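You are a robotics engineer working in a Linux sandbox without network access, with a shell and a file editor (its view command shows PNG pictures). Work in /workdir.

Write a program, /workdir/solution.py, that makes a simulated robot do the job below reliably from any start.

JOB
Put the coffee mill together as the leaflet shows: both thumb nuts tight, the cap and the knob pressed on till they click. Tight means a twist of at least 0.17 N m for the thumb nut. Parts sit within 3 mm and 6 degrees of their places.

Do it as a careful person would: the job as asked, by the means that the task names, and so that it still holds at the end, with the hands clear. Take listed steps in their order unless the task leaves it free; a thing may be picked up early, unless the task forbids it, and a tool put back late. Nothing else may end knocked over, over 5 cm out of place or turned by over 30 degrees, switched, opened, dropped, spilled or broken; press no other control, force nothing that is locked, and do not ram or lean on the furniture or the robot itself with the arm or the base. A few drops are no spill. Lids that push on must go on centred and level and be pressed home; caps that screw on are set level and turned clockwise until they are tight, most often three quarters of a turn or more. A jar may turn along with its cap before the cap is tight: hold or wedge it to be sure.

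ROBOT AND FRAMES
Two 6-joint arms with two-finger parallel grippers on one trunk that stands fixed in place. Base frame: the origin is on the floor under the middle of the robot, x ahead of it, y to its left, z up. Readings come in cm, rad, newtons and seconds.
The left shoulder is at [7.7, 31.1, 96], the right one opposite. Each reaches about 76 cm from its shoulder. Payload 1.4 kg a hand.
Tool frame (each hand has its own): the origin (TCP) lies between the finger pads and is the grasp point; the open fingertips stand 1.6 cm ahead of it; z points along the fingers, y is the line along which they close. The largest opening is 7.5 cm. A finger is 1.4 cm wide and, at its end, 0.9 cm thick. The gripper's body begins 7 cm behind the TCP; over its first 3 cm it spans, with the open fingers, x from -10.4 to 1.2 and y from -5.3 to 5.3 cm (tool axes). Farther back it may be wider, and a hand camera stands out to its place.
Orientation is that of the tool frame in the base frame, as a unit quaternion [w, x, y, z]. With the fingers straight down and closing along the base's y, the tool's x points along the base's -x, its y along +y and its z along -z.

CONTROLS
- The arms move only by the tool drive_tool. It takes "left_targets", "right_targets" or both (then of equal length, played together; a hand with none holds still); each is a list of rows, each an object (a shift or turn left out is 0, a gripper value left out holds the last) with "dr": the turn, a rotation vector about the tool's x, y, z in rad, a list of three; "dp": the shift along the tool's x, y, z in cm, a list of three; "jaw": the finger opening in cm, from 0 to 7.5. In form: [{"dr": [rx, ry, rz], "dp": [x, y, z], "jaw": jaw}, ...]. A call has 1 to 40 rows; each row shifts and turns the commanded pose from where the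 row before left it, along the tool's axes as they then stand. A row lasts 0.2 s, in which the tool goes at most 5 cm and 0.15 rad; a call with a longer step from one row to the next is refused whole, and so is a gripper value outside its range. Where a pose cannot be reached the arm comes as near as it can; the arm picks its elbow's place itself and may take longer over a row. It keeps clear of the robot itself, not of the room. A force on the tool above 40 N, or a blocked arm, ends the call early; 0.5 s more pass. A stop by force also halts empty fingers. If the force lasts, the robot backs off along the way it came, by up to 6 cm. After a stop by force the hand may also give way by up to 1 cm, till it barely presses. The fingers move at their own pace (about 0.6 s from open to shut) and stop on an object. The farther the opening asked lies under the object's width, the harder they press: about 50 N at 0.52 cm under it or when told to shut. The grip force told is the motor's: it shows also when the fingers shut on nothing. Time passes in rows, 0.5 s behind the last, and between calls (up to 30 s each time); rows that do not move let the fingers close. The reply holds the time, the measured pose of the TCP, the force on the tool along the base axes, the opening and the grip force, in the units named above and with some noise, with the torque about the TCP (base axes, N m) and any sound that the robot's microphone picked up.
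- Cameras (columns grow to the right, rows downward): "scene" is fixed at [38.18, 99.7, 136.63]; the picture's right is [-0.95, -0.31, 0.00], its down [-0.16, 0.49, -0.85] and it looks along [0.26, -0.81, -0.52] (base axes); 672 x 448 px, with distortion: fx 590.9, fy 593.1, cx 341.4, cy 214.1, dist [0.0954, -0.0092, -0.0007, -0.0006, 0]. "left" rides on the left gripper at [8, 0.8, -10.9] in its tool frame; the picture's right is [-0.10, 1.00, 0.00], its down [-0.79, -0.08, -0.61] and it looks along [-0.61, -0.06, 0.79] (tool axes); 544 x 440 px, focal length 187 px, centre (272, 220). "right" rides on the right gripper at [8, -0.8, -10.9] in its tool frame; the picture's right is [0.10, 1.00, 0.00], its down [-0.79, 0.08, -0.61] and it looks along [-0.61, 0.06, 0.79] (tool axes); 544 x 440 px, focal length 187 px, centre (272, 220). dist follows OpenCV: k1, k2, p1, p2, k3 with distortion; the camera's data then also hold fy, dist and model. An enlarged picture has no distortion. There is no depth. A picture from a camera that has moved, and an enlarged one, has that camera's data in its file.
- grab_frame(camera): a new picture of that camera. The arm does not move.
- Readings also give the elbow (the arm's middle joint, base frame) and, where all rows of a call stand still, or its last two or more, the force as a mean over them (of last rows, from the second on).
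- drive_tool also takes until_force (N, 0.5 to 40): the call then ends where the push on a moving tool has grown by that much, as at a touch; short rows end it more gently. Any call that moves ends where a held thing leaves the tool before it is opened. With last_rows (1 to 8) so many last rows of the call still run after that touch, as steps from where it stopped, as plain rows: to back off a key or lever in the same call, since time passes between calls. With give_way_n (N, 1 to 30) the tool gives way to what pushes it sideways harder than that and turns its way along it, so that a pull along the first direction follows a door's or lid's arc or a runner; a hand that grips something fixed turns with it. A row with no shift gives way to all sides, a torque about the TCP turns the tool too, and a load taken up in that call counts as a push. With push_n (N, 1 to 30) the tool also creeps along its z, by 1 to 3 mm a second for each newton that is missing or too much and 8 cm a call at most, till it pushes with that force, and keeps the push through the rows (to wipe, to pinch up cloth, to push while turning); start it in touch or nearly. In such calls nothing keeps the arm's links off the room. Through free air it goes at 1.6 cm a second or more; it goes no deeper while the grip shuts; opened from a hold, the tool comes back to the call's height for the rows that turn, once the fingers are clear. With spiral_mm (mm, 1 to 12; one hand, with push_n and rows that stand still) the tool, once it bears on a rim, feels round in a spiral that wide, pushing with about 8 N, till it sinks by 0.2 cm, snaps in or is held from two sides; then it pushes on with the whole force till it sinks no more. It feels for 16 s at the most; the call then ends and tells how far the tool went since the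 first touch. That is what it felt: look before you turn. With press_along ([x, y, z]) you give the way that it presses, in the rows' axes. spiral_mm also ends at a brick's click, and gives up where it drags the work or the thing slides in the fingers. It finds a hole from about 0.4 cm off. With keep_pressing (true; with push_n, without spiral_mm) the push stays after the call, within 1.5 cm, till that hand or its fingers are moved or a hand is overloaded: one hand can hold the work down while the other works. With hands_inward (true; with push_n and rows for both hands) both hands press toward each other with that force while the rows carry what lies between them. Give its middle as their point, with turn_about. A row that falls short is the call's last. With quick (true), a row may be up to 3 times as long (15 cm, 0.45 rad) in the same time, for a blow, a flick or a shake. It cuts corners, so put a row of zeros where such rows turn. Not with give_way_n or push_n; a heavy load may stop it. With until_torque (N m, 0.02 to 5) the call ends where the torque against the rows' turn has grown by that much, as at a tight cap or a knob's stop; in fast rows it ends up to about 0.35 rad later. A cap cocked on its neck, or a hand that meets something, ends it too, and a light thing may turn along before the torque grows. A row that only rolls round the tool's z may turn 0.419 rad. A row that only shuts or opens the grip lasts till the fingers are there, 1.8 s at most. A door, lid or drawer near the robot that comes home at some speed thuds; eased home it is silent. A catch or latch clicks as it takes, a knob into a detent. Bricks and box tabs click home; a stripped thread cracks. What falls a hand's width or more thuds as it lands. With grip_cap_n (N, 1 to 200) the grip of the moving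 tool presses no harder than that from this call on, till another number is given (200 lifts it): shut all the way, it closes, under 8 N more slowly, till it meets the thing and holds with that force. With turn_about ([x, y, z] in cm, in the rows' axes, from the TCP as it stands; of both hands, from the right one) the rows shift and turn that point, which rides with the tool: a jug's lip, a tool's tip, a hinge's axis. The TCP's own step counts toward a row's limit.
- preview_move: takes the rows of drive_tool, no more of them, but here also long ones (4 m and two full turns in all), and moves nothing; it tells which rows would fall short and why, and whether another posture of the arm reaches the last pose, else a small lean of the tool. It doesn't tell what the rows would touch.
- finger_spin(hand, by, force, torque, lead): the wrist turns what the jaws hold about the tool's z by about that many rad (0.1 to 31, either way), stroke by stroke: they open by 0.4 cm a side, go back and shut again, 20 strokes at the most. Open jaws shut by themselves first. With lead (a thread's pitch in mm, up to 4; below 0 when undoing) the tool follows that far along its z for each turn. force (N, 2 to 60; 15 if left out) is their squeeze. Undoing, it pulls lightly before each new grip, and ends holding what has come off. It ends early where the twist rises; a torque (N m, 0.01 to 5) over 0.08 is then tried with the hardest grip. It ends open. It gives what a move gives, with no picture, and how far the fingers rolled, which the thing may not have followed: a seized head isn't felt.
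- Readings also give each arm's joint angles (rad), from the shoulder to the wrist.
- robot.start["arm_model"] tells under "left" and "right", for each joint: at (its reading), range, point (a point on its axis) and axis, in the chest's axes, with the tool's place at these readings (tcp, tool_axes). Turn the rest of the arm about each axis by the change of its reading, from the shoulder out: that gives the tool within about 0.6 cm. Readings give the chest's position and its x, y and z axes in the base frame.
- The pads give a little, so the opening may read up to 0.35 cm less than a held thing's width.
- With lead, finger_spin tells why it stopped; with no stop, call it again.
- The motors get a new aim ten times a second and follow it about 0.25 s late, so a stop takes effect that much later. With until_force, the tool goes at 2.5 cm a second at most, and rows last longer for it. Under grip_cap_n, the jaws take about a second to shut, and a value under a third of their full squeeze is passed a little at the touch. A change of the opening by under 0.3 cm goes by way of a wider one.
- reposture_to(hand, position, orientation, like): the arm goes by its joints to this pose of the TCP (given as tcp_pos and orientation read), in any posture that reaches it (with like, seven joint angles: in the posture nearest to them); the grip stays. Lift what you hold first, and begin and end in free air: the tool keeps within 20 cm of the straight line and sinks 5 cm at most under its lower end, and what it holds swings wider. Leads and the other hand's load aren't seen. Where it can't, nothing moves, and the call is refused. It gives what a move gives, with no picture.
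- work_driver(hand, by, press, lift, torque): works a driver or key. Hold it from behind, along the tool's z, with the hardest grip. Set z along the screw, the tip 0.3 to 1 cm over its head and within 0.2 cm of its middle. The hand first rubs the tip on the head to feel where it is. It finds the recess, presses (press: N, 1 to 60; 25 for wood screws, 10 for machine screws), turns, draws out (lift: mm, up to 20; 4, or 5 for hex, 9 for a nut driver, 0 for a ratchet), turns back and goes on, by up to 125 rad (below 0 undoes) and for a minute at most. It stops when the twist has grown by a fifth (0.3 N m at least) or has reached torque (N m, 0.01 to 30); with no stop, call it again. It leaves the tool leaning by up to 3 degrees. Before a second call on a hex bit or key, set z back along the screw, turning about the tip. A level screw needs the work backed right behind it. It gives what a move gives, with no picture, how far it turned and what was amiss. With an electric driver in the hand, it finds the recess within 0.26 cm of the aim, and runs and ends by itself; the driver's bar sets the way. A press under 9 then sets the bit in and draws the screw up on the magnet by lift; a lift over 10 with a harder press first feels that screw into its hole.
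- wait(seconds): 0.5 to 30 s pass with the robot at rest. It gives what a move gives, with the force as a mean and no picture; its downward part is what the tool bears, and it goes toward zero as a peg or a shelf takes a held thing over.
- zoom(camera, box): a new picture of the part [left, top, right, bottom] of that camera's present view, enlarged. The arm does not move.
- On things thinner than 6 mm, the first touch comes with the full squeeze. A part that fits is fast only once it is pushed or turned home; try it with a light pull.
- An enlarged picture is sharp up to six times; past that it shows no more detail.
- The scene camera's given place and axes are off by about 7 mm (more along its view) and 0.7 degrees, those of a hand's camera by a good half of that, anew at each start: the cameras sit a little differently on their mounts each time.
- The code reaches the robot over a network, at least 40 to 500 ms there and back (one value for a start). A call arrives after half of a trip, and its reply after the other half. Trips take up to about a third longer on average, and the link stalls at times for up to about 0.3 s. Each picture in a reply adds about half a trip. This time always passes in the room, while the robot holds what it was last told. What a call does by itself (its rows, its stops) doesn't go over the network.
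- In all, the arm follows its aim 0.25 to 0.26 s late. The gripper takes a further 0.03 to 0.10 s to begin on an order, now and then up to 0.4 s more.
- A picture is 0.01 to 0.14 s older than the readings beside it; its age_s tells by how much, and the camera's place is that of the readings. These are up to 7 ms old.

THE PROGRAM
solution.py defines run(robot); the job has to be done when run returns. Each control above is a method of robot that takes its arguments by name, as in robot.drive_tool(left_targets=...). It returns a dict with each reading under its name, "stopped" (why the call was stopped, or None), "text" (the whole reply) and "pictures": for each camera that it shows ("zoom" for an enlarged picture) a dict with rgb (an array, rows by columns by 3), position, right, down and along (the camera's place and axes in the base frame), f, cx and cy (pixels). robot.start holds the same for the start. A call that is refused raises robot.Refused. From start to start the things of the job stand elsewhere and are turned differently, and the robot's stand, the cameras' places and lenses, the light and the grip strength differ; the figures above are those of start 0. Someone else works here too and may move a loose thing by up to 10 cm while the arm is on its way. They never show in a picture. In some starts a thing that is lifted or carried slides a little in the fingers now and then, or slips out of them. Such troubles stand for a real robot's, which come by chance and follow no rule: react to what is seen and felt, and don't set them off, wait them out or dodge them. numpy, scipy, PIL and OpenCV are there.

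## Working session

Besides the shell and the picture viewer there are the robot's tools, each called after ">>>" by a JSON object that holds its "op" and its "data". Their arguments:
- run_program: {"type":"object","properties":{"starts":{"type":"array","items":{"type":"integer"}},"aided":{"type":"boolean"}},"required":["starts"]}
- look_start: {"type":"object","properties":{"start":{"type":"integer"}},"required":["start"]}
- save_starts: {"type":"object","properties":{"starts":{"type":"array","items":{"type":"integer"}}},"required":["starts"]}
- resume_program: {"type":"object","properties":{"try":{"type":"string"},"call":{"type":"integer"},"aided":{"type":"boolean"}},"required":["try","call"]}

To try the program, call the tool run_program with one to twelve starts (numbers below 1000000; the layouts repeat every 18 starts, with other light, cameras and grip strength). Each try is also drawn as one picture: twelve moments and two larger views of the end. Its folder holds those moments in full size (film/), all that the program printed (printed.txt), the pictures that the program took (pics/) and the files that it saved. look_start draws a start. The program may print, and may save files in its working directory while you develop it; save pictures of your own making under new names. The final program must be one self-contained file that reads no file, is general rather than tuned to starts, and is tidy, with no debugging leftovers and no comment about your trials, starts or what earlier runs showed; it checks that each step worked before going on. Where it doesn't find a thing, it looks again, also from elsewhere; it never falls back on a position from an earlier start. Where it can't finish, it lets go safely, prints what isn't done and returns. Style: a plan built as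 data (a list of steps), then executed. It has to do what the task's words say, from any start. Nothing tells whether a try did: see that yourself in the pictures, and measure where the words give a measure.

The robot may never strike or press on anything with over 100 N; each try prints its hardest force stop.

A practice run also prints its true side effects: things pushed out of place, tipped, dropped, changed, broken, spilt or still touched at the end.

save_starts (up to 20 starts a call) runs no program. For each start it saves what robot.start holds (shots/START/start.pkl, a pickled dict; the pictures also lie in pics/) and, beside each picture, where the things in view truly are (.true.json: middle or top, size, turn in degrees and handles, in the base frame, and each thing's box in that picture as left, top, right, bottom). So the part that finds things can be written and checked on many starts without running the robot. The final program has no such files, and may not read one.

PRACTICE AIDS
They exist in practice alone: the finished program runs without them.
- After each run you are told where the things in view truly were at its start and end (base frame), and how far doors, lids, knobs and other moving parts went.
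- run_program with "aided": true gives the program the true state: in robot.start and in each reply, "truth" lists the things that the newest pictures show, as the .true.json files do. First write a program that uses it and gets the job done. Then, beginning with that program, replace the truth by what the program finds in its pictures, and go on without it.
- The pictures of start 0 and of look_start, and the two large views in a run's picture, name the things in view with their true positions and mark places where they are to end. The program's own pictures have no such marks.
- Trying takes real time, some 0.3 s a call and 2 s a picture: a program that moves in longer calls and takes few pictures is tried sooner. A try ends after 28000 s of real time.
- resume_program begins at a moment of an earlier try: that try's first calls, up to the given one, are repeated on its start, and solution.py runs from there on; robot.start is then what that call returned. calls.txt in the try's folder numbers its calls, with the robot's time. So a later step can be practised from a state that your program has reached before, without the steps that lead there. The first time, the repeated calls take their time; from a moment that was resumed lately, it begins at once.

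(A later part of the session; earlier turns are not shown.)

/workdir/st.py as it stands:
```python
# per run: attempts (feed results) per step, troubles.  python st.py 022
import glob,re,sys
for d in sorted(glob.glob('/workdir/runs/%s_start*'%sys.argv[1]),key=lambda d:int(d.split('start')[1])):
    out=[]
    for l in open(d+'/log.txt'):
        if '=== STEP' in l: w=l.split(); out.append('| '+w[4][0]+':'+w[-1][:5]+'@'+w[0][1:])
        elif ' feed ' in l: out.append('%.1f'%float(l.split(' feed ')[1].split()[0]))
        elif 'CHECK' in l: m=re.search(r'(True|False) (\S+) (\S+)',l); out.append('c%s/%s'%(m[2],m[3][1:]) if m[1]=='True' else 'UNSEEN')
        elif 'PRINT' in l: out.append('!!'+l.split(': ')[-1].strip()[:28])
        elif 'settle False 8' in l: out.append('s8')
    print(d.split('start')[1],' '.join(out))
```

>>> {"op": "run_program", "data": {"starts": [125,126,127,128,129,130,131,132,133,134,135,136]}}

```text
start 125: the program ran to its end; ended at 1839 s after 1215 calls; force stops 0; side effects: none; picture: runs/039_start125/film.png
truly, at the start (base frame, cm): coffee mill middle [50.2, 20.1, 79.6], turned -79.0 degrees; grounds cup middle [41.3, 51.4, 76.6], turned -91.0 degrees; mill spindle middle [59.5, 37.7, 81.4], turned -91.0 degrees; cone burr middle [50.0, 37.8, 76.3], turned -91.0 degrees; coil spring middle [52.1, 46.8, 75.7], turned -91.0 degrees; ring burr middle [40.0, 37.9, 76.0], turned -91.0 degrees; bean hopper middle [59.0, -8.1, 77.2], turned -87.0 degrees; hopper cover middle [48.8, -3.7, 75.5], turned -87.0 degrees; setting ring middle [39.7, -20.4, 75.1], turned -87.0 degrees; mill crank middle [39.2, -10.7, 76.8], turned -87.0 degrees; thumb nut middle [58.7, 53.2, 75.3], turned -91.0 degrees; thumb nut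 middle [58.6, 46.7, 75.3], turned -91.0 degrees; spindle cap middle [49.2, -11.2, 75.3], turned -87.0 degrees; crank knob middle [49.6, -18.1, 76.3], turned -87.0 degrees; burr tray middle [48.6, 44.8, 75.1], turned -91.0 degrees; duster middle [42.4, 67.4, 74.7]
truly, at the end (base frame, cm): coffee mill middle [50.2, 20.1, 79.6], turned -80.0 degrees; grounds cup middle [47.7, 19.6, 77.5], turned -80.0 degrees; bean hopper middle [50.2, 20.1, 86.2], turned -80.0 degrees; hopper cover middle [50.3, 20.0, 89.4], turned -80.0 degrees; setting ring middle [50.3, 20.1, 91.1], turned -43.0 degrees; mill crank middle [50.8, 16.5, 92.9], turned -82.0 degrees; thumb nut middle [49.1, 26.0, 84.7], turned 161.0 degrees; thumb nut middle [51.3, 14.2, 84.7], turned 103.0 degrees; spindle cap middle [50.3, 20.0, 93.8], turned -48.0 degrees; crank knob middle [51.4, 12.8, 94.1], turned -68.0 degrees; burr tray middle [48.6, 44.8, 75.1], turned -91.0 degrees; crank tray middle [49.2, -10.7, 74.9], turned -87.0 degrees
fit hopper cover: the hopper cover is not where it was
The mill is put together.

start 126: the program ran to its end; ended at 2114 s after 1087 calls; force stops 0; side effects: none; picture: runs/039_start126/film.png
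truly, at the start (base frame, cm): coffee mill middle [51.6, 11.5, 79.6], turned -89.0 degrees; grounds cup middle [48.3, 44.3, 76.6], turned -88.0 degrees; mill spindle middle [67.1, 31.5, 81.4], turned -88.0 degrees; cone burr middle [57.6, 31.1, 76.3], turned -88.0 degrees; coil spring middle [59.3, 40.2, 75.7], turned -88.0 degrees; ring burr middle [47.6, 30.8, 76.0], turned -88.0 degrees; bean hopper middle [63.6, -16.3, 77.2], turned -91.0 degrees; hopper cover middle [53.7, -11.2, 75.5], turned -91.0 degrees; setting ring middle [43.5, -27.2, 75.1], turned -91.0 degrees; mill crank middle [43.6, -17.5, 76.8], turned -91.0 degrees; thumb nut middle [65.6, 46.9, 75.3], turned -88.0 degrees; thumb nut middle [65.8, 40.4, 75.3], turned -88.0 degrees; spindle cap middle [53.6, -18.7, 75.3], turned -91.0 degrees; crank knob middle [53.5, -25.7, 76.3], turned -91.0 degrees; crank tray middle [53.6, -18.2, 74.9], turned -91.0 degrees; duster middle [47.4, 62.4, 74.7]
truly, at the end (base frame, cm): coffee mill middle [51.6, 11.5, 79.6], turned -89.0 degrees; grounds cup middle [49.1, 11.4, 77.5], turned -89.0 degrees; bean hopper middle [51.6, 11.6, 86.2], turned -89.0 degrees; hopper cover middle [51.5, 11.5, 89.4], turned -61.0 degrees; setting ring middle [51.5, 11.4, 91.1], turned -82.0 degrees; mill crank middle [51.6, 7.8, 92.9], turned -89.0 degrees; thumb nut middle [51.7, 5.5, 84.7], turned -83.0 degrees; thumb nut middle [51.5, 17.5, 84.7], turned 141.0 degrees; spindle cap middle [51.5, 11.4, 93.8], turned -66.0 degrees; crank knob middle [51.6, 4.1, 94.0], turned -47.0 degrees; burr tray middle [55.8, 38.1, 75.1], turned -88.0 degrees; duster middle [47.4, 62.4, 74.7]; crank tray middle [53.6, -18.2, 74.9], turned -91.0 degrees
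The mill is put together.

start 127: the program ran to its end; ended at 2008 s after 1151 calls; force stops 0; side effects: none; picture: runs/039_start127/film.png
truly, at the start (base frame, cm): coffee mill middle [54.9, 15.1, 79.6], turned -83.0 degrees; grounds cup middle [46.3, 46.3, 76.6], turned -88.0 degrees; mill spindle middle [65.2, 33.5, 81.4], turned -88.0 degrees; cone burr middle [55.7, 33.2, 76.3], turned -88.0 degrees; coil spring middle [57.3, 42.2, 75.7], turned -88.0 degrees; ring burr middle [45.7, 32.7, 76.0], turned -88.0 degrees; bean hopper middle [64.0, -13.4, 77.2], turned -84.0 degrees; hopper cover middle [53.5, -9.4, 75.5], turned -84.0 degrees; setting ring middle [45.2, -26.6, 75.1], turned -84.0 degrees; mill crank middle [44.2, -16.9, 76.8], turned -84.0 degrees; thumb nut middle [63.6, 49.0, 75.3], turned -88.0 degrees; thumb nut middle [63.8, 42.5, 75.3], turned -88.0 degrees; spindle cap middle [54.3, -16.9, 75.3], turned -84.0 degrees; crank knob middle [55.0, -23.9, 76.3], turned -84.0 degrees; duster middle [47.4, 62.4, 74.7]; burr tray middle [53.9, 40.1, 75.1], turned -88.0 degrees
truly, at the end (base frame, cm): coffee mill middle [54.9, 15.1, 79.6], turned -83.0 degrees; grounds cup middle [52.4, 14.8, 77.5], turned -83.0 degrees; bean hopper middle [54.9, 15.1, 86.2], turned -83.0 degrees; hopper cover middle [54.8, 15.1, 89.4], turned -53.0 degrees; setting ring middle [54.8, 15.1, 91.1], turned -25.0 degrees; mill crank middle [55.2, 11.6, 92.9], turned -84.0 degrees; thumb nut middle [54.2, 21.1, 84.7], turned 141.0 degrees; thumb nut middle [55.6, 9.2, 84.7], turned -123.0 degrees; spindle cap middle [54.8, 15.1, 93.8], turned -54.0 degrees; crank knob middle [55.6, 7.8, 94.1], turned -48.0 degrees; burr tray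 middle [53.9, 40.1, 75.1], turned -88.0 degrees; duster middle [47.4, 62.4, 74.7]; crank tray middle [54.2, -16.4, 74.9], turned -84.0 degrees
The mill is put together.

start 128: the program ran to its end; ended at 1839 s after 1174 calls; force stops 0; side effects: none; picture: runs/039_start128/film.png
truly, at the start (base frame, cm): coffee mill middle [51.9, 13.8, 79.6], turned -100.0 degrees; grounds cup middle [43.6, 45.3, 76.6], turned -91.0 degrees; mill spindle middle [61.6, 31.3, 81.4], turned -91.0 degrees; cone burr middle [52.1, 31.6, 76.3], turned -91.0 degrees; coil spring middle [54.3, 40.5, 75.7], turned -91.0 degrees; ring burr middle [42.1, 31.8, 76.0], turned -91.0 degrees; bean hopper middle [60.1, -15.5, 77.2], turned -90.0 degrees; hopper cover middle [50.1, -10.6, 75.5], turned -90.0 degrees; setting ring middle [40.1, -26.8, 75.1], turned -90.0 degrees; mill crank middle [40.1, -17.1, 76.8], turned -90.0 degrees; thumb nut middle [61.0, 46.9, 75.3], turned -91.0 degrees; thumb nut middle [60.8, 40.4, 75.3], turned -91.0 degrees; spindle cap middle [50.1, -18.1, 75.3], turned -90.0 degrees; crank knob middle [50.1, -25.1, 76.3], turned -90.0 degrees; duster middle [42.4, 62.4, 74.7]; burr tray middle [50.8, 38.6, 75.1], turned -91.0 degrees
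truly, at the end (base frame, cm): coffee mill middle [51.9, 13.8, 79.6], turned -100.0 degrees; grounds cup middle [49.4, 14.2, 77.5], turned -100.0 degrees; bean hopper middle [51.9, 13.7, 86.2], turned -100.0 degrees; hopper cover middle [51.8, 13.6, 89.4], turned -70.0 degrees; setting ring middle [51.8, 13.6, 91.1], turned -40.0 degrees; mill crank middle [51.1, 10.0, 92.9], turned -101.0 degrees; thumb nut middle [50.8, 7.9, 84.7], turned -155.0 degrees; thumb nut middle [52.9, 19.7, 84.7], turned 145.0 degrees; spindle cap middle [51.8, 13.5, 93.8], turned -58.0 degrees; crank knob middle [50.4, 6.3, 94.0], turned -55.0 degrees; burr tray middle [50.8, 38.6, 75.1], turned -91.0 degrees; duster middle [42.4, 62.4, 74.7]; crank tray middle [50.1, -17.6, 74.9], turned -90.0 degrees
fit thumb nut: the part slipped out of the left hand
The mill is put together.

start 129: the program ran to its end; ended at 1653 s after 1065 calls; force stops 0; side effects: none; picture: runs/039_start129/film.png
truly, at the start (base frame, cm): coffee mill middle [53.0, 9.3, 79.6], turned -89.0 degrees; grounds cup middle [45.9, 43.7, 76.6], turned -85.0 degrees; mill spindle middle [65.4, 31.9, 81.4], turned -85.0 degrees; cone burr middle [55.9, 31.1, 76.3], turned -85.0 degrees; coil spring middle [57.1, 40.2, 75.7], turned -85.0 degrees; ring burr middle [46.0, 30.2, 76.0], turned -85.0 degrees; bean hopper middle [64.4, -13.8, 77.2], turned -87.0 degrees; hopper cover middle [54.2, -9.2, 75.5], turned -87.0 degrees; setting ring middle [44.9, -25.9, 75.1], turned -87.0 degrees; mill crank middle [44.5, -16.2, 76.8], turned -87.0 degrees; thumb nut middle [63.0, 47.3, 75.3], turned -85.0 degrees; thumb nut middle [63.6, 40.8, 75.3], turned -85.0 degrees; spindle cap middle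 [54.5, -16.7, 75.3], turned -87.0 degrees; crank knob middle [54.8, -23.7, 76.3], turned -87.0 degrees; duster middle [47.4, 62.4, 74.7]; burr tray middle [53.8, 37.9, 75.1], turned -85.0 degrees
truly, at the end (base frame, cm): coffee mill middle [52.9, 9.2, 79.6], turned -89.0 degrees; grounds cup middle [50.4, 9.2, 77.5], turned -89.0 degrees; bean hopper middle [52.9, 9.2, 86.2], turned -90.0 degrees; hopper cover middle [52.8, 9.1, 89.4], turned -88.0 degrees; setting ring middle [52.8, 9.0, 91.1], turned -57.0 degrees; mill crank middle [52.8, 5.4, 92.9], turned -90.0 degrees; thumb nut middle [52.9, 15.2, 84.7], turned 149.0 degrees; thumb nut middle [53.0, 3.2, 84.7], turned -131.0 degrees; spindle cap middle [52.8, 8.9, 93.8], turned -59.0 degrees; crank knob middle [52.8, 1.6, 94.0], turned -56.0 degrees; burr tray middle [53.8, 37.9, 75.1], turned -85.0 degrees; duster middle [47.4, 62.4, 74.7]; crank tray middle [54.5, -16.2, 74.9], turned -87.0 degrees
The mill is put together.

start 130: the program ran to its end; ended at 1755 s after 1126 calls; force stops 0; side effects: none; picture: runs/039_start130/film.png
truly, at the start (base frame, cm): coffee mill middle [52.1, 9.3, 79.6], turned -81.0 degrees; grounds cup middle [41.0, 43.4, 76.6], turned -85.0 degrees; mill spindle middle [60.6, 31.7, 81.4], turned -85.0 degrees; cone burr middle [51.1, 30.8, 76.3], turned -85.0 degrees; coil spring middle [52.3, 39.9, 75.7], turned -85.0 degrees; ring burr middle [41.1, 29.9, 76.0], turned -85.0 degrees; bean hopper middle [59.8, -13.0, 77.2], turned -87.0 degrees; hopper cover middle [49.6, -8.5, 75.5], turned -87.0 degrees; setting ring middle [40.5, -25.3, 75.1], turned -87.0 degrees; mill crank middle [40.0, -15.6, 76.8], turned -87.0 degrees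; thumb nut middle [58.1, 47.0, 75.3], turned -85.0 degrees; thumb nut middle [58.7, 40.5, 75.3], turned -85.0 degrees; spindle cap middle [50.0, -16.0, 75.3], turned -87.0 degrees; crank knob middle [50.4, -23.0, 76.3], turned -87.0 degrees; crank tray middle [50.0, -15.5, 74.9], turned -87.0 degrees; duster middle [42.4, 62.4, 74.7]
truly, at the end (base frame, cm): coffee mill middle [52.1, 9.3, 79.6], turned -81.0 degrees; grounds cup middle [49.6, 9.0, 77.5], turned -81.0 degrees; bean hopper middle [52.2, 9.3, 86.2], turned -81.0 degrees; hopper cover middle [52.1, 9.2, 89.4], turned -74.0 degrees; setting ring middle [52.1, 9.2, 91.1], turned -39.0 degrees; mill crank middle [52.5, 5.7, 92.9], turned -83.0 degrees; thumb nut middle [51.2, 15.3, 84.7], turned 159.0 degrees; thumb nut middle [53.1, 3.4, 84.7], turned -142.0 degrees; spindle cap middle [52.1, 9.2, 93.8], turned -78.0 degrees; crank knob middle [53.0, 1.9, 94.0], turned -62.0 degrees; burr tray middle [48.9, 37.6, 75.1], turned -85.0 degrees; duster middle [42.4, 62.4, 74.7]; crank tray middle [50.2, -15.8, 74.9], turned -86.0 degrees
fit thumb nut: the part slipped out of the left hand
The mill is put together.

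start 131: the program ran to its end; ended at 1910 s after 1056 calls; force stops 0; side effects: none; picture: runs/039_start131/film.png
truly, at the start (base frame, cm): coffee mill middle [52.2, 11.8, 79.6], turned -94.0 degrees; grounds cup middle [41.0, 41.9, 76.6], turned -90.0 degrees; mill spindle middle [59.3, 28.3, 81.4], turned -90.0 degrees; cone burr middle [49.8, 28.4, 76.3], turned -90.0 degrees; coil spring middle [51.8, 37.4, 75.7], turned -90.0 degrees; ring burr middle [39.8, 28.4, 76.0], turned -90.0 degrees; bean hopper middle [58.0, -12.1, 77.2], turned -88.0 degrees; hopper cover middle [47.8, -7.5, 75.5], turned -88.0 degrees; setting ring middle [38.5, -24.1, 75.1], turned -88.0 degrees; mill crank middle [38.1, -14.4, 76.8], turned -88.0 degrees; thumb nut middle [58.4, 43.8, 75.3], turned -90.0 degrees; thumb nut middle [58.3, 37.3, 75.3], turned -90.0 degrees; spindle cap middle [48.1, -15.0, 75.3], turned -88.0 degrees; crank knob middle [48.4, -22.0, 76.3], turned -88.0 degrees; duster middle [42.4, 62.4, 74.7]; burr tray middle [48.3, 35.4, 75.1], turned -90.0 degrees
truly, at the end (base frame, cm): coffee mill middle [52.2, 11.8, 79.6], turned -94.0 degrees; grounds cup middle [49.6, 12.0, 77.5], turned -94.0 degrees; bean hopper middle [52.2, 11.8, 86.2], turned -94.0 degrees; hopper cover middle [52.2, 11.7, 89.4], turned -69.0 degrees; setting ring middle [52.2, 11.7, 91.1], turned -51.0 degrees; mill crank middle [51.9, 8.1, 92.9], turned -95.0 degrees; thumb nut middle [51.8, 5.9, 84.7], turned -166.0 degrees; thumb nut middle [52.6, 17.8, 84.7], turned 169.0 degrees; spindle cap middle [52.2, 11.6, 93.8], turned -62.0 degrees; crank knob middle [51.6, 4.3, 94.0], turned -64.0 degrees; burr tray middle [48.3, 35.4, 75.1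], turned -90.0 degrees; duster middle [42.4, 62.4, 74.7]; crank tray middle [48.1, -14.5, 74.9], turned -88.0 degrees
The mill is put together.

start 132: the program ran to its end; ended at 2062 s after 1315 calls; force stops 0; side effects: none; picture: runs/039_start132/film.png
truly, at the start (base frame, cm): coffee mill middle [54.9, 4.8, 79.6], turned -117.0 degrees; grounds cup middle [46.3, 41.3, 76.6], turned -91.0 degrees; mill spindle middle [64.4, 27.6, 81.4], turned -91.0 degrees; cone burr middle [54.9, 27.7, 76.3], turned -91.0 degrees; coil spring middle [57.0, 36.7, 75.7], turned -91.0 degrees; ring burr middle [44.9, 27.8, 76.0], turned -91.0 degrees; bean hopper middle [64.4, -20.1, 77.2], turned -85.0 degrees; hopper cover middle [54.0, -16.0, 75.5], turned -85.0 degrees; setting ring middle [45.5, -33.1, 75.1], turned -85.0 degrees; mill crank middle [44.7, -23.4, 76.8], turned -85.0 degrees; thumb nut middle [63.6, 43.1, 75.3], turned -91.0 degrees; thumb nut middle [63.5, 36.6, 75.3], turned -91.0 degrees; spindle cap middle [54.7, -23.5, 75.3], turned -85.0 degrees; crank knob middle [55.3, -30.5, 76.3], turned -85.0 degrees; duster middle [47.4, 57.4, 74.7]; burr tray middle [53.5, 34.7, 75.1], turned -91.0 degrees
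truly, at the end (base frame, cm): coffee mill middle [54.9, 4.8, 79.6], turned -117.0 degrees; grounds cup middle [52.6, 5.9, 77.5], turned -117.0 degrees; bean hopper middle [54.8, 4.8, 86.2], turned -116.0 degrees; hopper cover middle [54.7, 4.7, 89.4], turned -56.0 degrees; setting ring middle [54.7, 4.6, 91.1], turned 17.0 degrees; mill crank middle [53.0, 1.4, 92.8], turned -118.0 degrees; thumb nut middle [57.6, 10.2, 84.7], turned 137.0 degrees; thumb nut middle [52.2, -0.5, 84.7], turned -93.0 degrees; spindle cap middle [54.6, 4.5, 93.8], turned -67.0 degrees; crank knob middle [51.2, -1.9, 93.9], turned -49.0 degrees; duster middle [47.4, 57.4, 74.7]; burr tray middle [53.5, 34.7, 75.1], turned -91.0 degrees; crank tray middle [54.7, -23.0, 74.9], turned -85.0 degrees
The mill is put together.

start 133: the program ran to its end; ended at 2415 s after 1277 calls; force stops 0; side effects: none; picture: runs/039_start133/film.png
truly, at the start (base frame, cm): coffee mill middle [55.1, 9.2, 79.6], turned -100.0 degrees; grounds cup middle [45.8, 40.9, 76.6], turned -89.0 degrees; mill spindle middle [64.3, 27.6, 81.4], turned -89.0 degrees; cone burr middle [54.8, 27.5, 76.3], turned -89.0 degrees; coil spring middle [56.7, 36.5, 75.7], turned -89.0 degrees; ring burr middle [44.8, 27.4, 76.0], turned -89.0 degrees; bean hopper middle [64.4, -20.8, 77.2], turned -90.0 degrees; hopper cover middle [54.4, -15.9, 75.5], turned -90.0 degrees; setting ring middle [44.4, -32.1, 75.1], turned -90.0 degrees; mill crank middle [44.4, -22.4, 76.8], turned -90.0 degrees; thumb nut middle [63.2, 43.1, 75.3], turned -89.0 degrees; thumb nut middle [63.2, 36.6, 75.3], turned -89.0 degrees; spindle cap middle [54.4, -23.4, 75.3], turned -90.0 degrees; duster middle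 [47.4, 57.4, 74.7]; burr tray middle [53.2, 34.5, 75.1], turned -89.0 degrees
truly, at the end (base frame, cm): coffee mill middle [55.2, 9.2, 79.6], turned -100.0 degrees; grounds cup middle [52.6, 9.6, 77.5], turned -101.0 degrees; bean hopper middle [55.2, 9.2, 86.2], turned -101.0 degrees; hopper cover middle [55.1, 9.1, 89.4], turned -73.0 degrees; setting ring middle [55.1, 9.0, 91.1], turned -120.0 degrees; mill crank middle [54.4, 5.5, 92.9], turned -102.0 degrees; thumb nut middle [56.2, 15.1, 84.7], turned 140.0 degrees; thumb nut middle [54.1, 3.3, 84.7], turned -140.0 degrees; spindle cap middle [55.1, 8.9, 93.8], turned -44.0 degrees; crank knob middle [53.6, 1.8, 94.0], turned -54.0 degrees; duster middle [47.4, 57.4, 74.7]; burr tray middle [53.2, 34.5, 75.1], turned -89.0 degrees; crank tray middle [54.9, -23.1, 74.9], turned -90.0 degrees
fit crank: the left arm does not reach that far
fit crank: the left arm does not reach that far
The mill is put together.

start 134: the program ran to its end; ended at 1986 s after 1139 calls; force stops 0; side effects: none; picture: runs/039_start134/film.png
truly, at the start (base frame, cm): coffee mill middle [52.8, 3.4, 79.6], turned -98.0 degrees; grounds cup middle [47.2, 38.2, 76.6], turned -81.0 degrees; mill spindle middle [67.5, 27.8, 81.4], turned -81.0 degrees; cone burr middle [58.1, 26.3, 76.3], turned -81.0 degrees; coil spring middle [58.6, 35.5, 75.7], turned -81.0 degrees; ring burr middle [48.2, 24.7, 76.0], turned -81.0 degrees; bean hopper middle [63.6, -19.3, 77.2], turned -89.0 degrees; hopper cover middle [53.5, -14.4, 75.5], turned -89.0 degrees; setting ring middle [43.7, -30.7, 75.1], turned -89.0 degrees; mill crank middle [43.6, -21.0, 76.8], turned -89.0 degrees; thumb nut middle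 [64.0, 42.9, 75.3], turned -81.0 degrees; thumb nut middle [65.0, 36.5, 75.3], turned -81.0 degrees; spindle cap middle [53.6, -21.9, 75.3], turned -89.0 degrees; crank knob middle [53.7, -28.9, 76.3], turned -89.0 degrees; duster middle [47.4, 57.4, 74.7]; crank tray middle [53.6, -21.4, 74.9], turned -89.0 degrees
truly, at the end (base frame, cm): coffee mill middle [52.8, 3.4, 79.6], turned -98.0 degrees; grounds cup middle [50.3, 3.8, 77.5], turned -98.0 degrees; bean hopper middle [52.7, 3.4, 86.2], turned -98.0 degrees; hopper cover middle [52.7, 3.3, 89.4], turned -85.0 degrees; setting ring middle [52.7, 3.3, 91.1], turned -98.0 degrees; mill crank middle [52.1, -0.2, 92.9], turned -99.0 degrees; thumb nut middle [53.7, 9.4, 84.7], turned 156.0 degrees; thumb nut middle [51.9, -2.5, 84.7], turned -126.0 degrees; spindle cap middle [52.7, 3.3, 93.8], turned -67.0 degrees; crank knob middle [51.6, -3.9, 94.0], turned -57.0 degrees; duster middle [47.4, 57.4, 74.7]; burr tray middle [55.4, 32.9, 75.1], turned -81.0 degrees; crank tray middle [53.6, -21.4, 74.9], turned -89.0 degrees
fit ring burr: the part slipped out of the left hand
fit coil spring: the left hand finds no free way
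fit hopper: the part slipped out of the right hand
fit hopper: the part slipped out of the right hand
The mill is put together.

start 135: the program ran to its end; ended at 1646 s after 1038 calls; force stops 0; side effects: none; picture: runs/039_start135/film.png
truly, at the start (base frame, cm): coffee mill middle [51.3, 11.3, 79.6], turned -83.0 degrees; grounds cup middle [43.2, 45.2, 76.6], turned -89.0 degrees; mill spindle middle [61.8, 32.0, 81.4], turned -89.0 degrees; cone burr middle [52.3, 31.9, 76.3], turned -89.0 degrees; coil spring middle [54.1, 40.9, 75.7], turned -89.0 degrees; ring burr middle [42.3, 31.7, 76.0], turned -89.0 degrees; bean hopper middle [60.9, -16.4, 77.2], turned -92.0 degrees; hopper cover middle [51.1, -11.0, 75.5], turned -92.0 degrees; setting ring middle [40.5, -26.8, 75.1], turned -92.0 degrees; mill crank middle [40.8, -17.1, 76.8], turned -92.0 degrees; thumb nut middle [60.5, 47.5, 75.3], turned -89.0 degrees; thumb nut middle [60.6, 41.0, 75.3], turned -89.0 degrees; spindle cap middle [50.8, -18.5, 75.3], turned -92.0 degrees; crank knob middle [50.5, -25.5, 76.3], turned -92.0 degrees; duster middle [42.4, 62.4, 74.7]; burr tray middle [50.6, 38.8, 75.1], turned -89.0 degrees
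truly, at the end (base frame, cm): coffee mill middle [51.3, 11.3, 79.6], turned -83.0 degrees; grounds cup middle [48.7, 11.0, 77.5], turned -83.0 degrees; bean hopper middle [51.3, 11.3, 86.2], turned -83.0 degrees; hopper cover middle [51.3, 11.1, 89.4], turned -83.0 degrees; setting ring middle [51.3, 11.1, 91.1], turned -33.0 degrees; mill crank middle [51.7, 7.5, 92.9], turned -83.0 degrees; thumb nut middle [50.6, 17.3, 84.7], turned 143.0 degrees; thumb nut middle [51.9, 5.4, 84.7], turned -138.0 degrees; spindle cap middle [51.3, 11.0, 93.8], turned -60.0 degrees; crank knob middle [52.1, 3.7, 94.0], turned -51.0 degrees; burr tray middle [50.6, 38.8, 75.1], turned -89.0 degrees; duster middle [42.4, 62.4, 74.7]; crank tray middle [50.8, -18.0, 74.9], turned -92.0 degrees
fit hopper: the hopper is not where it was
The mill is put together.

start 136: the program ran to its end; ended at 2021 s after 1088 calls; force stops 0; side effects: none; picture: runs/039_start136/film.png
truly, at the start (base frame, cm): coffee mill middle [51.5, 14.0, 79.6], turned -78.0 degrees; grounds cup middle [40.8, 46.7, 76.6], turned -89.0 degrees; mill spindle middle [59.4, 33.6, 81.4], turned -89.0 degrees; cone burr middle [49.9, 33.4, 76.3], turned -89.0 degrees; coil spring middle [51.7, 42.5, 75.7], turned -89.0 degrees; ring burr middle [39.9, 33.2, 76.0], turned -89.0 degrees; bean hopper middle [62.7, -14.2, 77.2], turned -93.0 degrees; hopper cover middle [53.0, -8.8, 75.5], turned -93.0 degrees; setting ring middle [42.3, -24.5, 75.1], turned -93.0 degrees; mill crank middle [42.7, -14.8, 76.8], turned -93.0 degrees; thumb nut middle [58.1, 49.1, 75.3], turned -89.0 degrees; thumb nut middle [58.2, 42.6, 75.3], turned -89.0 degrees; spindle cap middle [52.6, -16.3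, 75.3], turned -93.0 degrees; crank knob middle [52.3, -23.2, 76.3], turned -93.0 degrees; duster middle [42.4, 62.4, 74.7]; burr tray middle [48.3, 40.4, 75.1], turned -89.0 degrees
truly, at the end (base frame, cm): coffee mill middle [51.5, 14.0, 79.6], turned -78.0 degrees; grounds cup middle [49.0, 13.4, 77.5], turned -78.0 degrees; bean hopper middle [51.5, 13.9, 86.2], turned -79.0 degrees; hopper cover middle [51.4, 13.9, 89.4], turned -72.0 degrees; setting ring middle [51.4, 13.9, 91.1], turned -37.0 degrees; mill crank middle [52.1, 10.3, 92.9], turned -78.0 degrees; thumb nut middle [52.7, 8.1, 84.7], turned -117.0 degrees; thumb nut middle [50.3, 19.9, 84.7], turned 164.0 degrees; spindle cap middle [51.4, 13.8, 93.8], turned -70.0 degrees; crank knob middle [52.9, 6.6, 94.0], turned -54.0 degrees; burr tray middle [48.3, 40.4, 75.1], turned -89.0 degrees; duster middle [42.4, 62.4, 74.7]; crank tray middle [52.6, -15.8, 74.9], turned -93.0 degrees
fit ring burr: the ring burr is not where it was
The mill is put together.
```

```bash
cd /workdir; ls; wc -l src/*.py; cat build.py; cat lg.sh; ls runs 2>/dev/null | tail -5
```

```text
G1.pkl
P1.pkl
Q1.pkl
__pycache__
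build.py
cal0.pkl
cal1.pkl
cal12.pkl
cal15.pkl
cal2.pkl
cal4.pkl
cal6.pkl
cal9.pkl
dev0.py
devhook.py
devlib.py
devmore.py
dry.py
ed.py
exp
fr_012_start3.pkl
fr_013_start3.pkl
fr_014_start14.pkl
fr_014_start3.pkl
ideal.py
kin.py
ld.py
lg.sh
m1.py
m10.py
m11.py
m12.py
m13.py
m2.py
m3.py
m4.py
m5.py
m6.py
m7.py
m8.py
m9.py
mont.py
off.py
pics
plot.py
rep.py
rp.py
runs
shapes0.py
shapes1.py
shapes2.py
shots
solution.py
src
src_ctx10a
src_ctx12a
src_ctx13a
src_ctx14a
src_ctx3
src_ctx5
src_ctx6
src_ctx7
src_ctx9a
st.py
start0
survey.pkl
t1.py
t10.py
t2.py
t3.py
t4.py
t5.py
t6.py
t7.py
t8.py
t9.py
truth0.pkl
v
   224 src/a_geom.py
   251 src/b_fit.py
   174 src/c_parts.py
   406 src/d_arm.py
    70 src/e_search.py
   233 src/f_bench.py
   228 src/g_room.py
    69 src/h_scout.py
   188 src/i_hands.py
   245 src/j_fit.py
   221 src/k_steps.py
    53 src/z_run.py
  2362 total
import glob,sys
src=''.join(open(f).read() for f in sorted(glob.glob('/workdir/src/*.py')))
if len(sys.argv)>1:
    src+='\n\nDEV_ARGS=%r\n'%(sys.argv[2:],)+open('/workdir/devhook.py').read()
open('/workdir/solution.py','w').write(src)
#!/bin/bash
# lg.sh run from to
awk -v a=$2 -v b=$3 '{n=substr($1,2)+0; if($1~/^\[/) c=n; if(c>=a&&c<=b) print}' /workdir/runs/$1/log.txt | grep -v -E "${4:-zzzz}" | sed -E 's/ +/ /g; s/\[ /[/g; s/ \]/]/g' | cut -c1-${W:-210}
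039_start132
039_start133
039_start134
039_start135
039_start136
```

```bash
cd /workdir; diff -r src src_ctx14a && echo same; python st.py 039 | cut -c1-220; grep -n "STEP\|PRINT" runs/039_start133/log.txt | cut -c1-200
```

```text
same
125 | f:cup@45 -0.2 c4.64/.66 | p:cup@87 0.1 c0.05/.73 | f:spind@103 -0.0 c0.03/.75 | f:burr@145 -0.0 c0.04/.75 | f:burr@191 -0.1 c0.02/.75 | f:sprin@230 0.0 c0.07/.67 | f:hoppe@276 -0.1 c0.09/.69 | f:nut@322 0.0 c0.64/.
126 | f:cup@35 -0.1 c4.69/.63 | p:cup@78 0.2 c0.05/.7 | f:spind@99 -0.1 c0.01/.73 | f:burr@144 -0.0 c0.01/.74 | f:burr@198 -0.1 c0.03/.69 | f:sprin@240 0.0 c0.06/.59 | f:hoppe@287 -0.1 c0.05/.7 | f:nut@334 0.7 -0.1 c0.62
127 | f:cup@48 -0.1 c4.62/.65 | p:cup@93 0.1 c0.06/.73 | f:spind@113 -0.0 c0.03/.74 | f:burr@161 -0.0 c0.02/.75 | f:burr@212 -0.1 c0.03/.73 | f:sprin@252 0.0 c0.01/.63 | f:hoppe@296 -0.1 c0.09/.75 | f:nut@343 0.7 -0.1 c0
128 | f:cup@34 0.0 c4.9/.64 | p:cup@74 0.2 c0.07/.71 | f:spind@92 -0.1 c0.04/.76 | f:burr@133 -0.0 c0.04/.76 | f:burr@187 -0.1 c0.04/.74 | f:sprin@227 0.0 c0.1/.64 | f:hoppe@278 -0.1 c0.07/.72 | f:nut@326 !!the part slip
129 | f:cup@33 -0.3 c4.46/.65 | p:cup@78 0.2 c0.07/.7 | f:spind@95 -0.1 c0.02/.73 | f:burr@136 -0.1 c0.02/.75 | f:burr@195 -0.1 c0.04/.71 | f:sprin@232 -0.1 c0.05/.57 | f:hoppe@289 0.0 c0.06/.68 | f:nut@336 0.7 0.6 -0.1 
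130 | f:cup@34 -0.3 c4.46/.66 | p:cup@76 -0.1 c0.07/.72 | f:spind@94 -0.1 c0.02/.78 | f:burr@141 -0.1 c0.01/.77 | f:burr@187 0.1 c0.05/.72 | f:sprin@233 0.1 c0.05/.66 | f:hoppe@283 -0.1 c0.07/.69 | f:nut@325 0.0 c0.61/.6
131 | f:cup@39 -0.1 c4.7/.63 | p:cup@81 0.1 c0.08/.69 | f:spind@101 -0.1 c0.03/.74 | f:burr@141 -0.1 c0.03/.76 | f:burr@188 -0.1 c0.02/.71 | f:sprin@234 0.1 c0.03/.6 | f:hoppe@286 -0.1 c0.1/.67 | f:nut@333 -0.0 c0.62/.63
132 | f:cup@33 3.7 0.0 c4.84/.58 | p:cup@89 0.2 c0.07/.72 | f:spind@110 -0.0 c0.03/.73 | f:burr@155 11.6 11.7 -0.0 c0.05/.76 | f:burr@247 -0.1 c0.03/.7 | f:sprin@282 7.2 -0.0 c0.08/.58 | f:hoppe@339 -0.1 c0.06/.65 | f:nu
133 | f:cup@45 -0.2 c4.6/.65 | p:cup@89 0.0 c0.16/.72 | f:spind@108 -0.0 c0.03/.74 | f:burr@149 0.0 c0.02/.76 | f:burr@199 0.1 c0.03/.71 | f:sprin@236 8.5 8.4 8.5 6.4 c-0.08/.68 | f:hoppe@320 0.1 c0.08/.72 | f:nut@369 0.
134 | f:cup@36 -0.3 c4.5/.62 | p:cup@76 0.2 c0.11/.72 | f:spind@92 -0.1 c0.03/.74 | f:burr@132 -0.1 c0.03/.77 | f:burr@185 !!the part slipped out of the  | f:burr@201 0.1 c0.03/.72 | f:sprin@252 !!the left hand finds no 
135 | f:cup@33 -0.2 c4.47/.67 | p:cup@74 0.1 c0.06/.71 | f:spind@91 0.0 c0.02/.76 | f:burr@135 -0.0 c0.03/.78 | f:burr@185 -0.0 c0.04/.71 | f:sprin@222 7.2 0.1 c-0.03/.66 | f:hoppe@277 !!the hopper is not where it w | f:
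136 | f:cup@33 -0.3 c4.45/.67 | p:cup@78 0.1 c0.07/.72 | f:spind@94 -0.0 c0.0/.78 | f:burr@136 -0.0 c0.04/.78 | f:burr@188 !!the ring burr is not where i | f:burr@195 -0.0 c0.05/.73 | f:sprin@245 0.1 c0.04/.68 | f:hoppe@
78:[45 108s] === STEP fit grounds cup
136:[89 170s] === STEP push_home grounds cup
160:[108 196s] === STEP fit spindle
216:[149 252s] === STEP fit cone burr
283:[199 322s] === STEP fit ring burr
335:[236 381s] === STEP fit coil spring
446:[320 512s] === STEP fit hopper
515:[369 584s] === STEP fit thumb nut
586:[420 667s] === STEP tighten thumb nut
1053:[683 1276s] === STEP fit thumb nut
1148:[751 1410s] === STEP tighten thumb nut
1425:[920 1817s] === STEP fit hopper cover
1490:[967 1902s] === STEP fit setting ring
1554:[1014 1978s] === STEP fit crank
1600:[1047 2047s] PRINT fit crank: the left arm does not reach that far
1622:[1062 2075s] === STEP fit crank
1673:[1099 2136s] PRINT fit crank: the left arm does not reach that far
1697:[1115 2164s] === STEP fit crank
1769:[1167 2245s] === STEP press_on spindle cap
1854:[1223 2332s] === STEP press_on crank knob
1960:[1277 2415s] PRINT The mill is put together.
```

```bash
cd /workdir; cat src/a_geom.py | head -60; cat src/z_run.py; cat src/k_steps.py
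```

```text
import contextlib
import functools
import heapq
import itertools
import math
import re
from dataclasses import dataclass

import cv2
import numpy as np
from scipy.spatial.transform import Rotation

cv2.setNumThreads(1)


# ---------------------------------------------------------------- poses (cm, rad, 4 x 4 matrices)

UP = np.array([0.0, 0.0, 1.0])
DEG = math.pi / 180


def norm(v):
    return float(np.linalg.norm(v))


def unit(v):
    return np.asarray(v, float) / norm(v)


def wrap(angle, period=2 * math.pi):
    return (angle + period / 2) % period - period / 2


def rot(vector):
    return cv2.Rodrigues(np.asarray(vector, float))[0]


def rotvec(matrix):
    return Rotation.from_matrix(matrix).as_rotvec()


def pose(position=(0, 0, 0), turn=None):
    """A pose from a position and either a rotation matrix or an angle about the vertical."""
    T = np.eye(4)
    T[:3, 3] = position
    if turn is not None:
        T[:3, :3] = turn if np.ndim(turn) else rot(UP * turn)
    return T


def inv(T):
    return pose(-T[:3, :3].T @ T[:3, 3], T[:3, :3].T)


def apply(T, points):
    return np.asarray(points, float) @ T[:3, :3].T + T[:3, 3]


def from_twist(x):
    return pose(x[:3], rot(x[3:]))


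# ---------------------------------------------------------------- the plan

ATTEMPTS = 6


def build_plan():
    """The leaflet's pictures in their order, as (kind of step, seat)."""
    cup = Seat("grounds cup", "mill", (0, -5.5, 1.46), clear=8.6, mouth=8.6, loose=4.6, way=(0, 1, 0), nose=(0, 8.6, 1.8))
    nuts = [Seat("thumb nut", "mill", (x, 0, 9.85), clear=1.37, mouth=1.37, loose=0.62) for x in (-STUD_X, STUD_X)]
    return [
        ("fit", cup),
        ("push_home", cup),
        ("fit", Seat("spindle", "mill", (0, 0, 6.1), clear=3.4, mouth=1.8)),
        ("fit", Seat("cone burr", "spindle", (0, 0, 2.12), clear=11.7, mouth=11.7, rock=6)),
        ("fit", Seat("ring burr", "mill", (0, 0, POCKET_FLOOR), clear=12.1, mouth=1.55, rock=3)),
        ("fit", Seat("coil spring", "spindle", (0, 0, 5.7), clear=8.1, mouth=8.1)),
        ("fit", Seat("hopper", "mill", (0, 0, MILL_TOP), clear=10.6, mouth=1.8, rock=1.5)),
        *[(action, nut) for nut in nuts for action in ("fit", "tighten")],
        ("fit", Seat("hopper cover", "spindle", (0, 0, 8.25), clear=5.55, mouth=5.55)),
        ("fit", Seat("setting ring", "spindle", (0, 0, 10.35), clear=3.45, mouth=3.45)),
        ("fit", Seat("crank", "spindle", (0, 0, 11.55), clear=2.25, mouth=2.25, rock=6)),
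        ("press_on", Seat("spindle cap", "spindle", (0, 0, 12.85), clear=0.95, mouth=0.95, loose=0.25)),
        ("press_on", Seat("crank knob", "crank", (CRANK_PIN_X, 0, CRANK_BAR), clear=1.8, mouth=1.8, loose=0.25)),
    ]


def execute(bench, plan):
    """Does the steps in their order, each in a few attempts at most, and strikes those that are done from the plan."""
    failures = 0
    while plan and failures < ATTEMPTS:
        action, seat = plan[0]
        try:
            getattr(bench, action)(seat)
            del plan[0]
            failures = 0
        except FAULTS as trouble:
            print(f"{action} {seat.part}: {trouble}")
            failures += 1
            with contextlib.suppress(*FAULTS):
                bench.recover(seat, trouble)


def run(robot):
    bench, plan = Assembler(robot), build_plan()
    try:
        bench.get_bearings()
        execute(bench, plan)
        bench.stand_down()
    except (Caught, *FAULTS) as trouble:
        print(trouble)
    print("Not done: " + ", ".join(f"{action} {seat.part}" for action, seat in plan) if plan else "The mill is put together.")


# ---------------------------------------------------------------- the kinds of step

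PITCH = 0.08            # of the studs' thread
TURNING_JAW = 3.15      # the opening with which the fingers swing back round a nut
TIGHT = 0.17            # N m
TWIST_OF_JOINTS = 0.07  # what the joints' friction adds to the twist that is read
NUT_HOLD = finger_pose(FINGER_CORNER, np.array([0.2, 0, 0.75]), 0, 60 * DEG)


class NutTurner:
    """The hand that has most room to swing round a thumb nut on its stud, between a high and a low heading."""

    def __init__(self, bench, seat):
        self.bench, self.seat, self.nut = bench, seat, bench.part_in(seat)
        place, obstacles = bench.at(seat, 0)[:3, 3], bench.obstacles(self.nut)
        strokes = [(arm, *bench.stroke(arm, place, NUT_HOLD, TURNING_JAW, obstacles)) for arm in bench.arms]
        self.arm, high, low = max(strokes, key=lambda stroke: stroke[1] - stroke[2])
        if high - low < 20 * DEG:
            raise Trouble("no hand has room to turn the thumb nut")
        spare = max(0.0, high - low - 84 * DEG) / 2
        self.high, self.low, self.middle = high - spare, low + spare, (high + low) / 2

    @property
    def advance(self):
        return PITCH * (self.high - self.low) / (2 * math.pi)

    @property
    def left(self):
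        return self.bench.distance(self.nut, self.seat)

    def tool(self, heading):
        return pose(self.bench.at(self.seat, max(self.left, 0))[:3, 3], heading) @ NUT_HOLD

    def miss(self, heading):
        return norm(gap_between(self.arm.T, self.tool(heading), self.nut.place + UP)[:3])

    def swing(self, end, rate=0.14, **options):
        start = heading_of(self.arm.T)
        headings = start + (end - start) * eased(int(abs(end - start) / rate) + 1)
        self.arm.follow([self.tool(heading) for heading in headings], free=False, **options)
        if self.arm.jaw < self.nut.kind.width - 0.6 or self.miss(end) > 1.8:
            raise Trouble("the fingers came off the thumb nut")

    def swing_back(self, look=False):
        self.swing(self.high, jaw=TURNING_JAW, jaw_first=True)
        self.arm.resync()
        if look:
            self.gauge()
        if self.miss(self.high) > 0.33:
            self.arm.settle(self.tool(self.high), 0.25, 0.2, 3, self.nut.place + UP, tries=3)

    def gauge(self):
        """Measures how high the nut between the fingers is, and where the hand is."""
        bench, arm, nut = self.bench, self.arm, self.nut
        pictures = arm.picture(), arm.picture(nut.place + UP, 3.2)
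        nut.T = bench.at(self.seat, self.left)
        priors = {arm.tool: arm.prior(), nut: (nut.T, spread([0.02, 0.02, 0.1], 0.5))}
        arm.learn(Fit(list(itertools.product(pictures, (bench.mill, nut))), priors, bench.screens, 0.45))

    def approach(self):
        self.bench.make_way(self.arm, [self.tool(heading) for heading in (self.high, self.middle, self.low)])
        self.nut.T = pose(self.nut.place, self.middle)
        self.bench.reach_for(self.arm, self.nut, NUT_HOLD, TURNING_JAW)

    def run_down(self):
        """Some strokes with a light grip, bearing down till the thread has caught; tells whether the nut got stiff."""
        for count in range(int(np.clip((self.left - 0.05) / self.advance, 2, 8))):
            self.swing_back(look=not count)
            try:
                self.swing(self.low, jaw=0, jaw_first=True, grip_cap_n=12, push=-1.5 * UP * (self.left > 0.47))
            except Slipped:
                return True
            self.nut.T = shifted(self.nut.T, -self.advance * UP)
            if self.miss(self.low) > 0.6 and self.high - self.low > 45 * DEG:
                self.low += 6 * DEG
            if self.arm.twist(self.nut.place) > 0.15:
                return True
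        return False

    def pull_tight(self):
        """One slow stroke with a firm grip; tells whether the twist stayed above what is asked."""
        self.swing_back()
        with contextlib.suppress(Slipped):
            self.arm.shut(36)
        twists = []
        for heading in np.arange(self.high - 6 * DEG, self.low, -6 * DEG):
            with contextlib.suppress(Slipped):
                self.swing(heading, 0.04)
            twists.append(self.arm.twist(self.nut.place) - TWIST_OF_JOINTS)
            if sum(twist > TIGHT for twist in twists) > 4 or twists[-1] > 0.5:
                break
        return sum(twist > TIGHT for twist in twists) > 1

    def leave(self):
        self.arm.relax()
        self.swing(self.middle, jaw=TURNING_JAW, jaw_first=True)
        self.bench.withdraw(self.arm)


class Assembler(Fitter):
    """Each public method is a kind of step. It checks its work, and may be called again after trouble."""

    def fit(self, seat):
        """Puts a part on as far as it slides."""
        part = self.part_in(seat)
        if not part or any(arm.held for arm in self.arms) or not self.within(part, seat, seat.loose):
            arm = self.bring(seat)
            part = arm.held
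            if part.kind.period and seat.guide == "spindle":
                self.square_up(arm, seat)
            self.release(arm)
            self.confirm(arm, part, seat, seat.loose)
        if part.name == "spindle":
            part.T = self.at(seat, 0) @ pose(turn=wrap(yaw_of(inv(self.at(seat, 0)) @ part.T), math.pi / 2))
        if not seat.loose:
            part.attach(self.guide(seat))

    def push_home(self, seat):
        """Pushes the grounds cup in by its knob, with shut fingers."""
        self.fit(seat)
        part, way = self.part_in(seat), self.way(seat)
        home = finger_pose(FINGER_NOSE, apply(self.at(seat, 0), (0, -2.67, 1.6)), yaw_of(self.at(seat, 0)) + math.pi / 2, 44 * DEG)
        out = self.distance(part, seat)
        arm = max(self.arms, key=lambda hand: self.comfort(hand, [home, shifted(home, -way * (out + 2))], 0.4, []))
        self.travel(arm, shifted(home, -way * (out + 2)), 0.4)
        self.orient(arm)
        arm.settle(shifted(home, -way * (out + 1)), 0.2, 0.4, 2, arm.T[:3, 3], way)
        part.T = self.at(seat, self.feed(arm, home, way, 5))
        arm.move(shifted(arm.T, -3 * way + 3 * UP), jaw=OPEN)
        self.confirm(arm, part, seat, 0)
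        part.attach(self.mill)

    def press_on(self, seat):
        """Puts a part on its pin and presses harder and harder till it clicks."""
        part = self.part_in(seat)
        if not (part and part.clicked):
            arm = self.bring(seat)
            part, start = arm.held, arm.T
            for force in (6, 9, 12, 15, 18, 21, 24, 24):
                with contextlib.suppress(Blocked):
                    arm.follow([start] * 2, free=False, push=-force * UP)
                if part.clicked or self.distance(part, seat) < -1.2:
                    break
            arm.relax()
            if not part.clicked:
                raise Trouble(f"the {part.name} did not click")
        for arm in self.arms:
            if arm.held:
                self.square_up(arm, seat)
                self.release(arm)
        self.confirm(self.nearest_arm(part), part, seat, 0)
        part.attach(self.guide(seat))

    def nearest_arm(self, part):
        return min(self.arms, key=lambda arm: norm(arm.T[:3, 3] - part.place))

    def square_up(self, arm, seat):
        """Leads the spindle, by the part in hand, till it stands upright and square to the mill, the crank along it."""
        spindle = self.mounted("spindle")
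        pointer = spindle if seat.part == "cone burr" else self.mounted("crank")
        for _ in range(3 + 5 * (seat.guide == "crank")):
            self.sight(arm, seat)
            error = np.clip(wrap(yaw_of(self.mill.T) - yaw_of(pointer.world)), -0.35, 0.35) * (seat.part != "spindle cap")
            middle = apply(spindle.world, UP * (arm.held.place - spindle.place))
            aside = (self.mill.place - middle) * (1, 1, 0)
            if abs(error) < (4 if pointer is spindle else 1.5) * DEG and norm(aside) < 0.16:
                return
            arm.move(shifted(turned(arm.T, error * UP, middle), aside), step=0.4, free=False)
            self.straighten()
            spindle.T = spindle.T @ pose(turn=error)

    def tighten(self, seat):
        """Runs a nut down with a light grip, stroke by stroke, then turns it with a firm one till it is tight."""
        self.fit(seat)
        turner = NutTurner(self, seat)
        turner.approach()
        for _ in range(20):
            stiff = turner.run_down()
            turner.gauge()
            if (stiff or turner.left < 0.06) and turner.pull_tight() and turner.left < 0.16 and turner.pull_tight():
                break
        else:
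            raise Trouble("the thumb nut does not get tight")
        turner.leave()
        self.confirm(turner.arm, turner.nut, seat, 0)
        turner.nut.attach(self.mill)

    def recover(self, seat, trouble):
        """After trouble, gets the hands into a state from which the step can be tried again."""
        if "other arm" in str(trouble):
            self.berth += 2
        for arm in self.arms:
            part = arm.held
            if part and (isinstance(trouble, Slipped) or arm.jaw < part.width - 0.6):
                self.release(arm)
                if self.before(part, seat) or part.seat:
                    part.seat = seat
                else:
                    self.parts.remove(part)
            elif part and not part.seat and part.name != "spindle":
                if self.before(part, seat):
                    arm.move(shifted(arm.T, self.way(seat) * (self.distance(part, seat) - seat.clear - 2)), step=1, free=False)
                self.set_aside(arm)
            elif not part and arm.jaw < OPEN - 0.3:
                arm.open(max(arm.jaw, KINDS[seat.part].width + SNUG))
                self.withdraw(arm)
        if (part := self.part_in(seat)) and not any(arm.held for arm in self.arms):
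            self.confirm(self.nearest_arm(part), part, seat, seat.clear)

    def stand_down(self):
        """Lets go of anything that is still held, where it is safe, and takes the hands clear."""
        for arm in self.arms:
            with contextlib.suppress(*FAULTS):
                if arm.held and arm.held.seat:
                    self.release(arm)
                elif arm.held:
                    self.set_aside(arm)
            with contextlib.suppress(*FAULTS):
                self.rest(arm)
```

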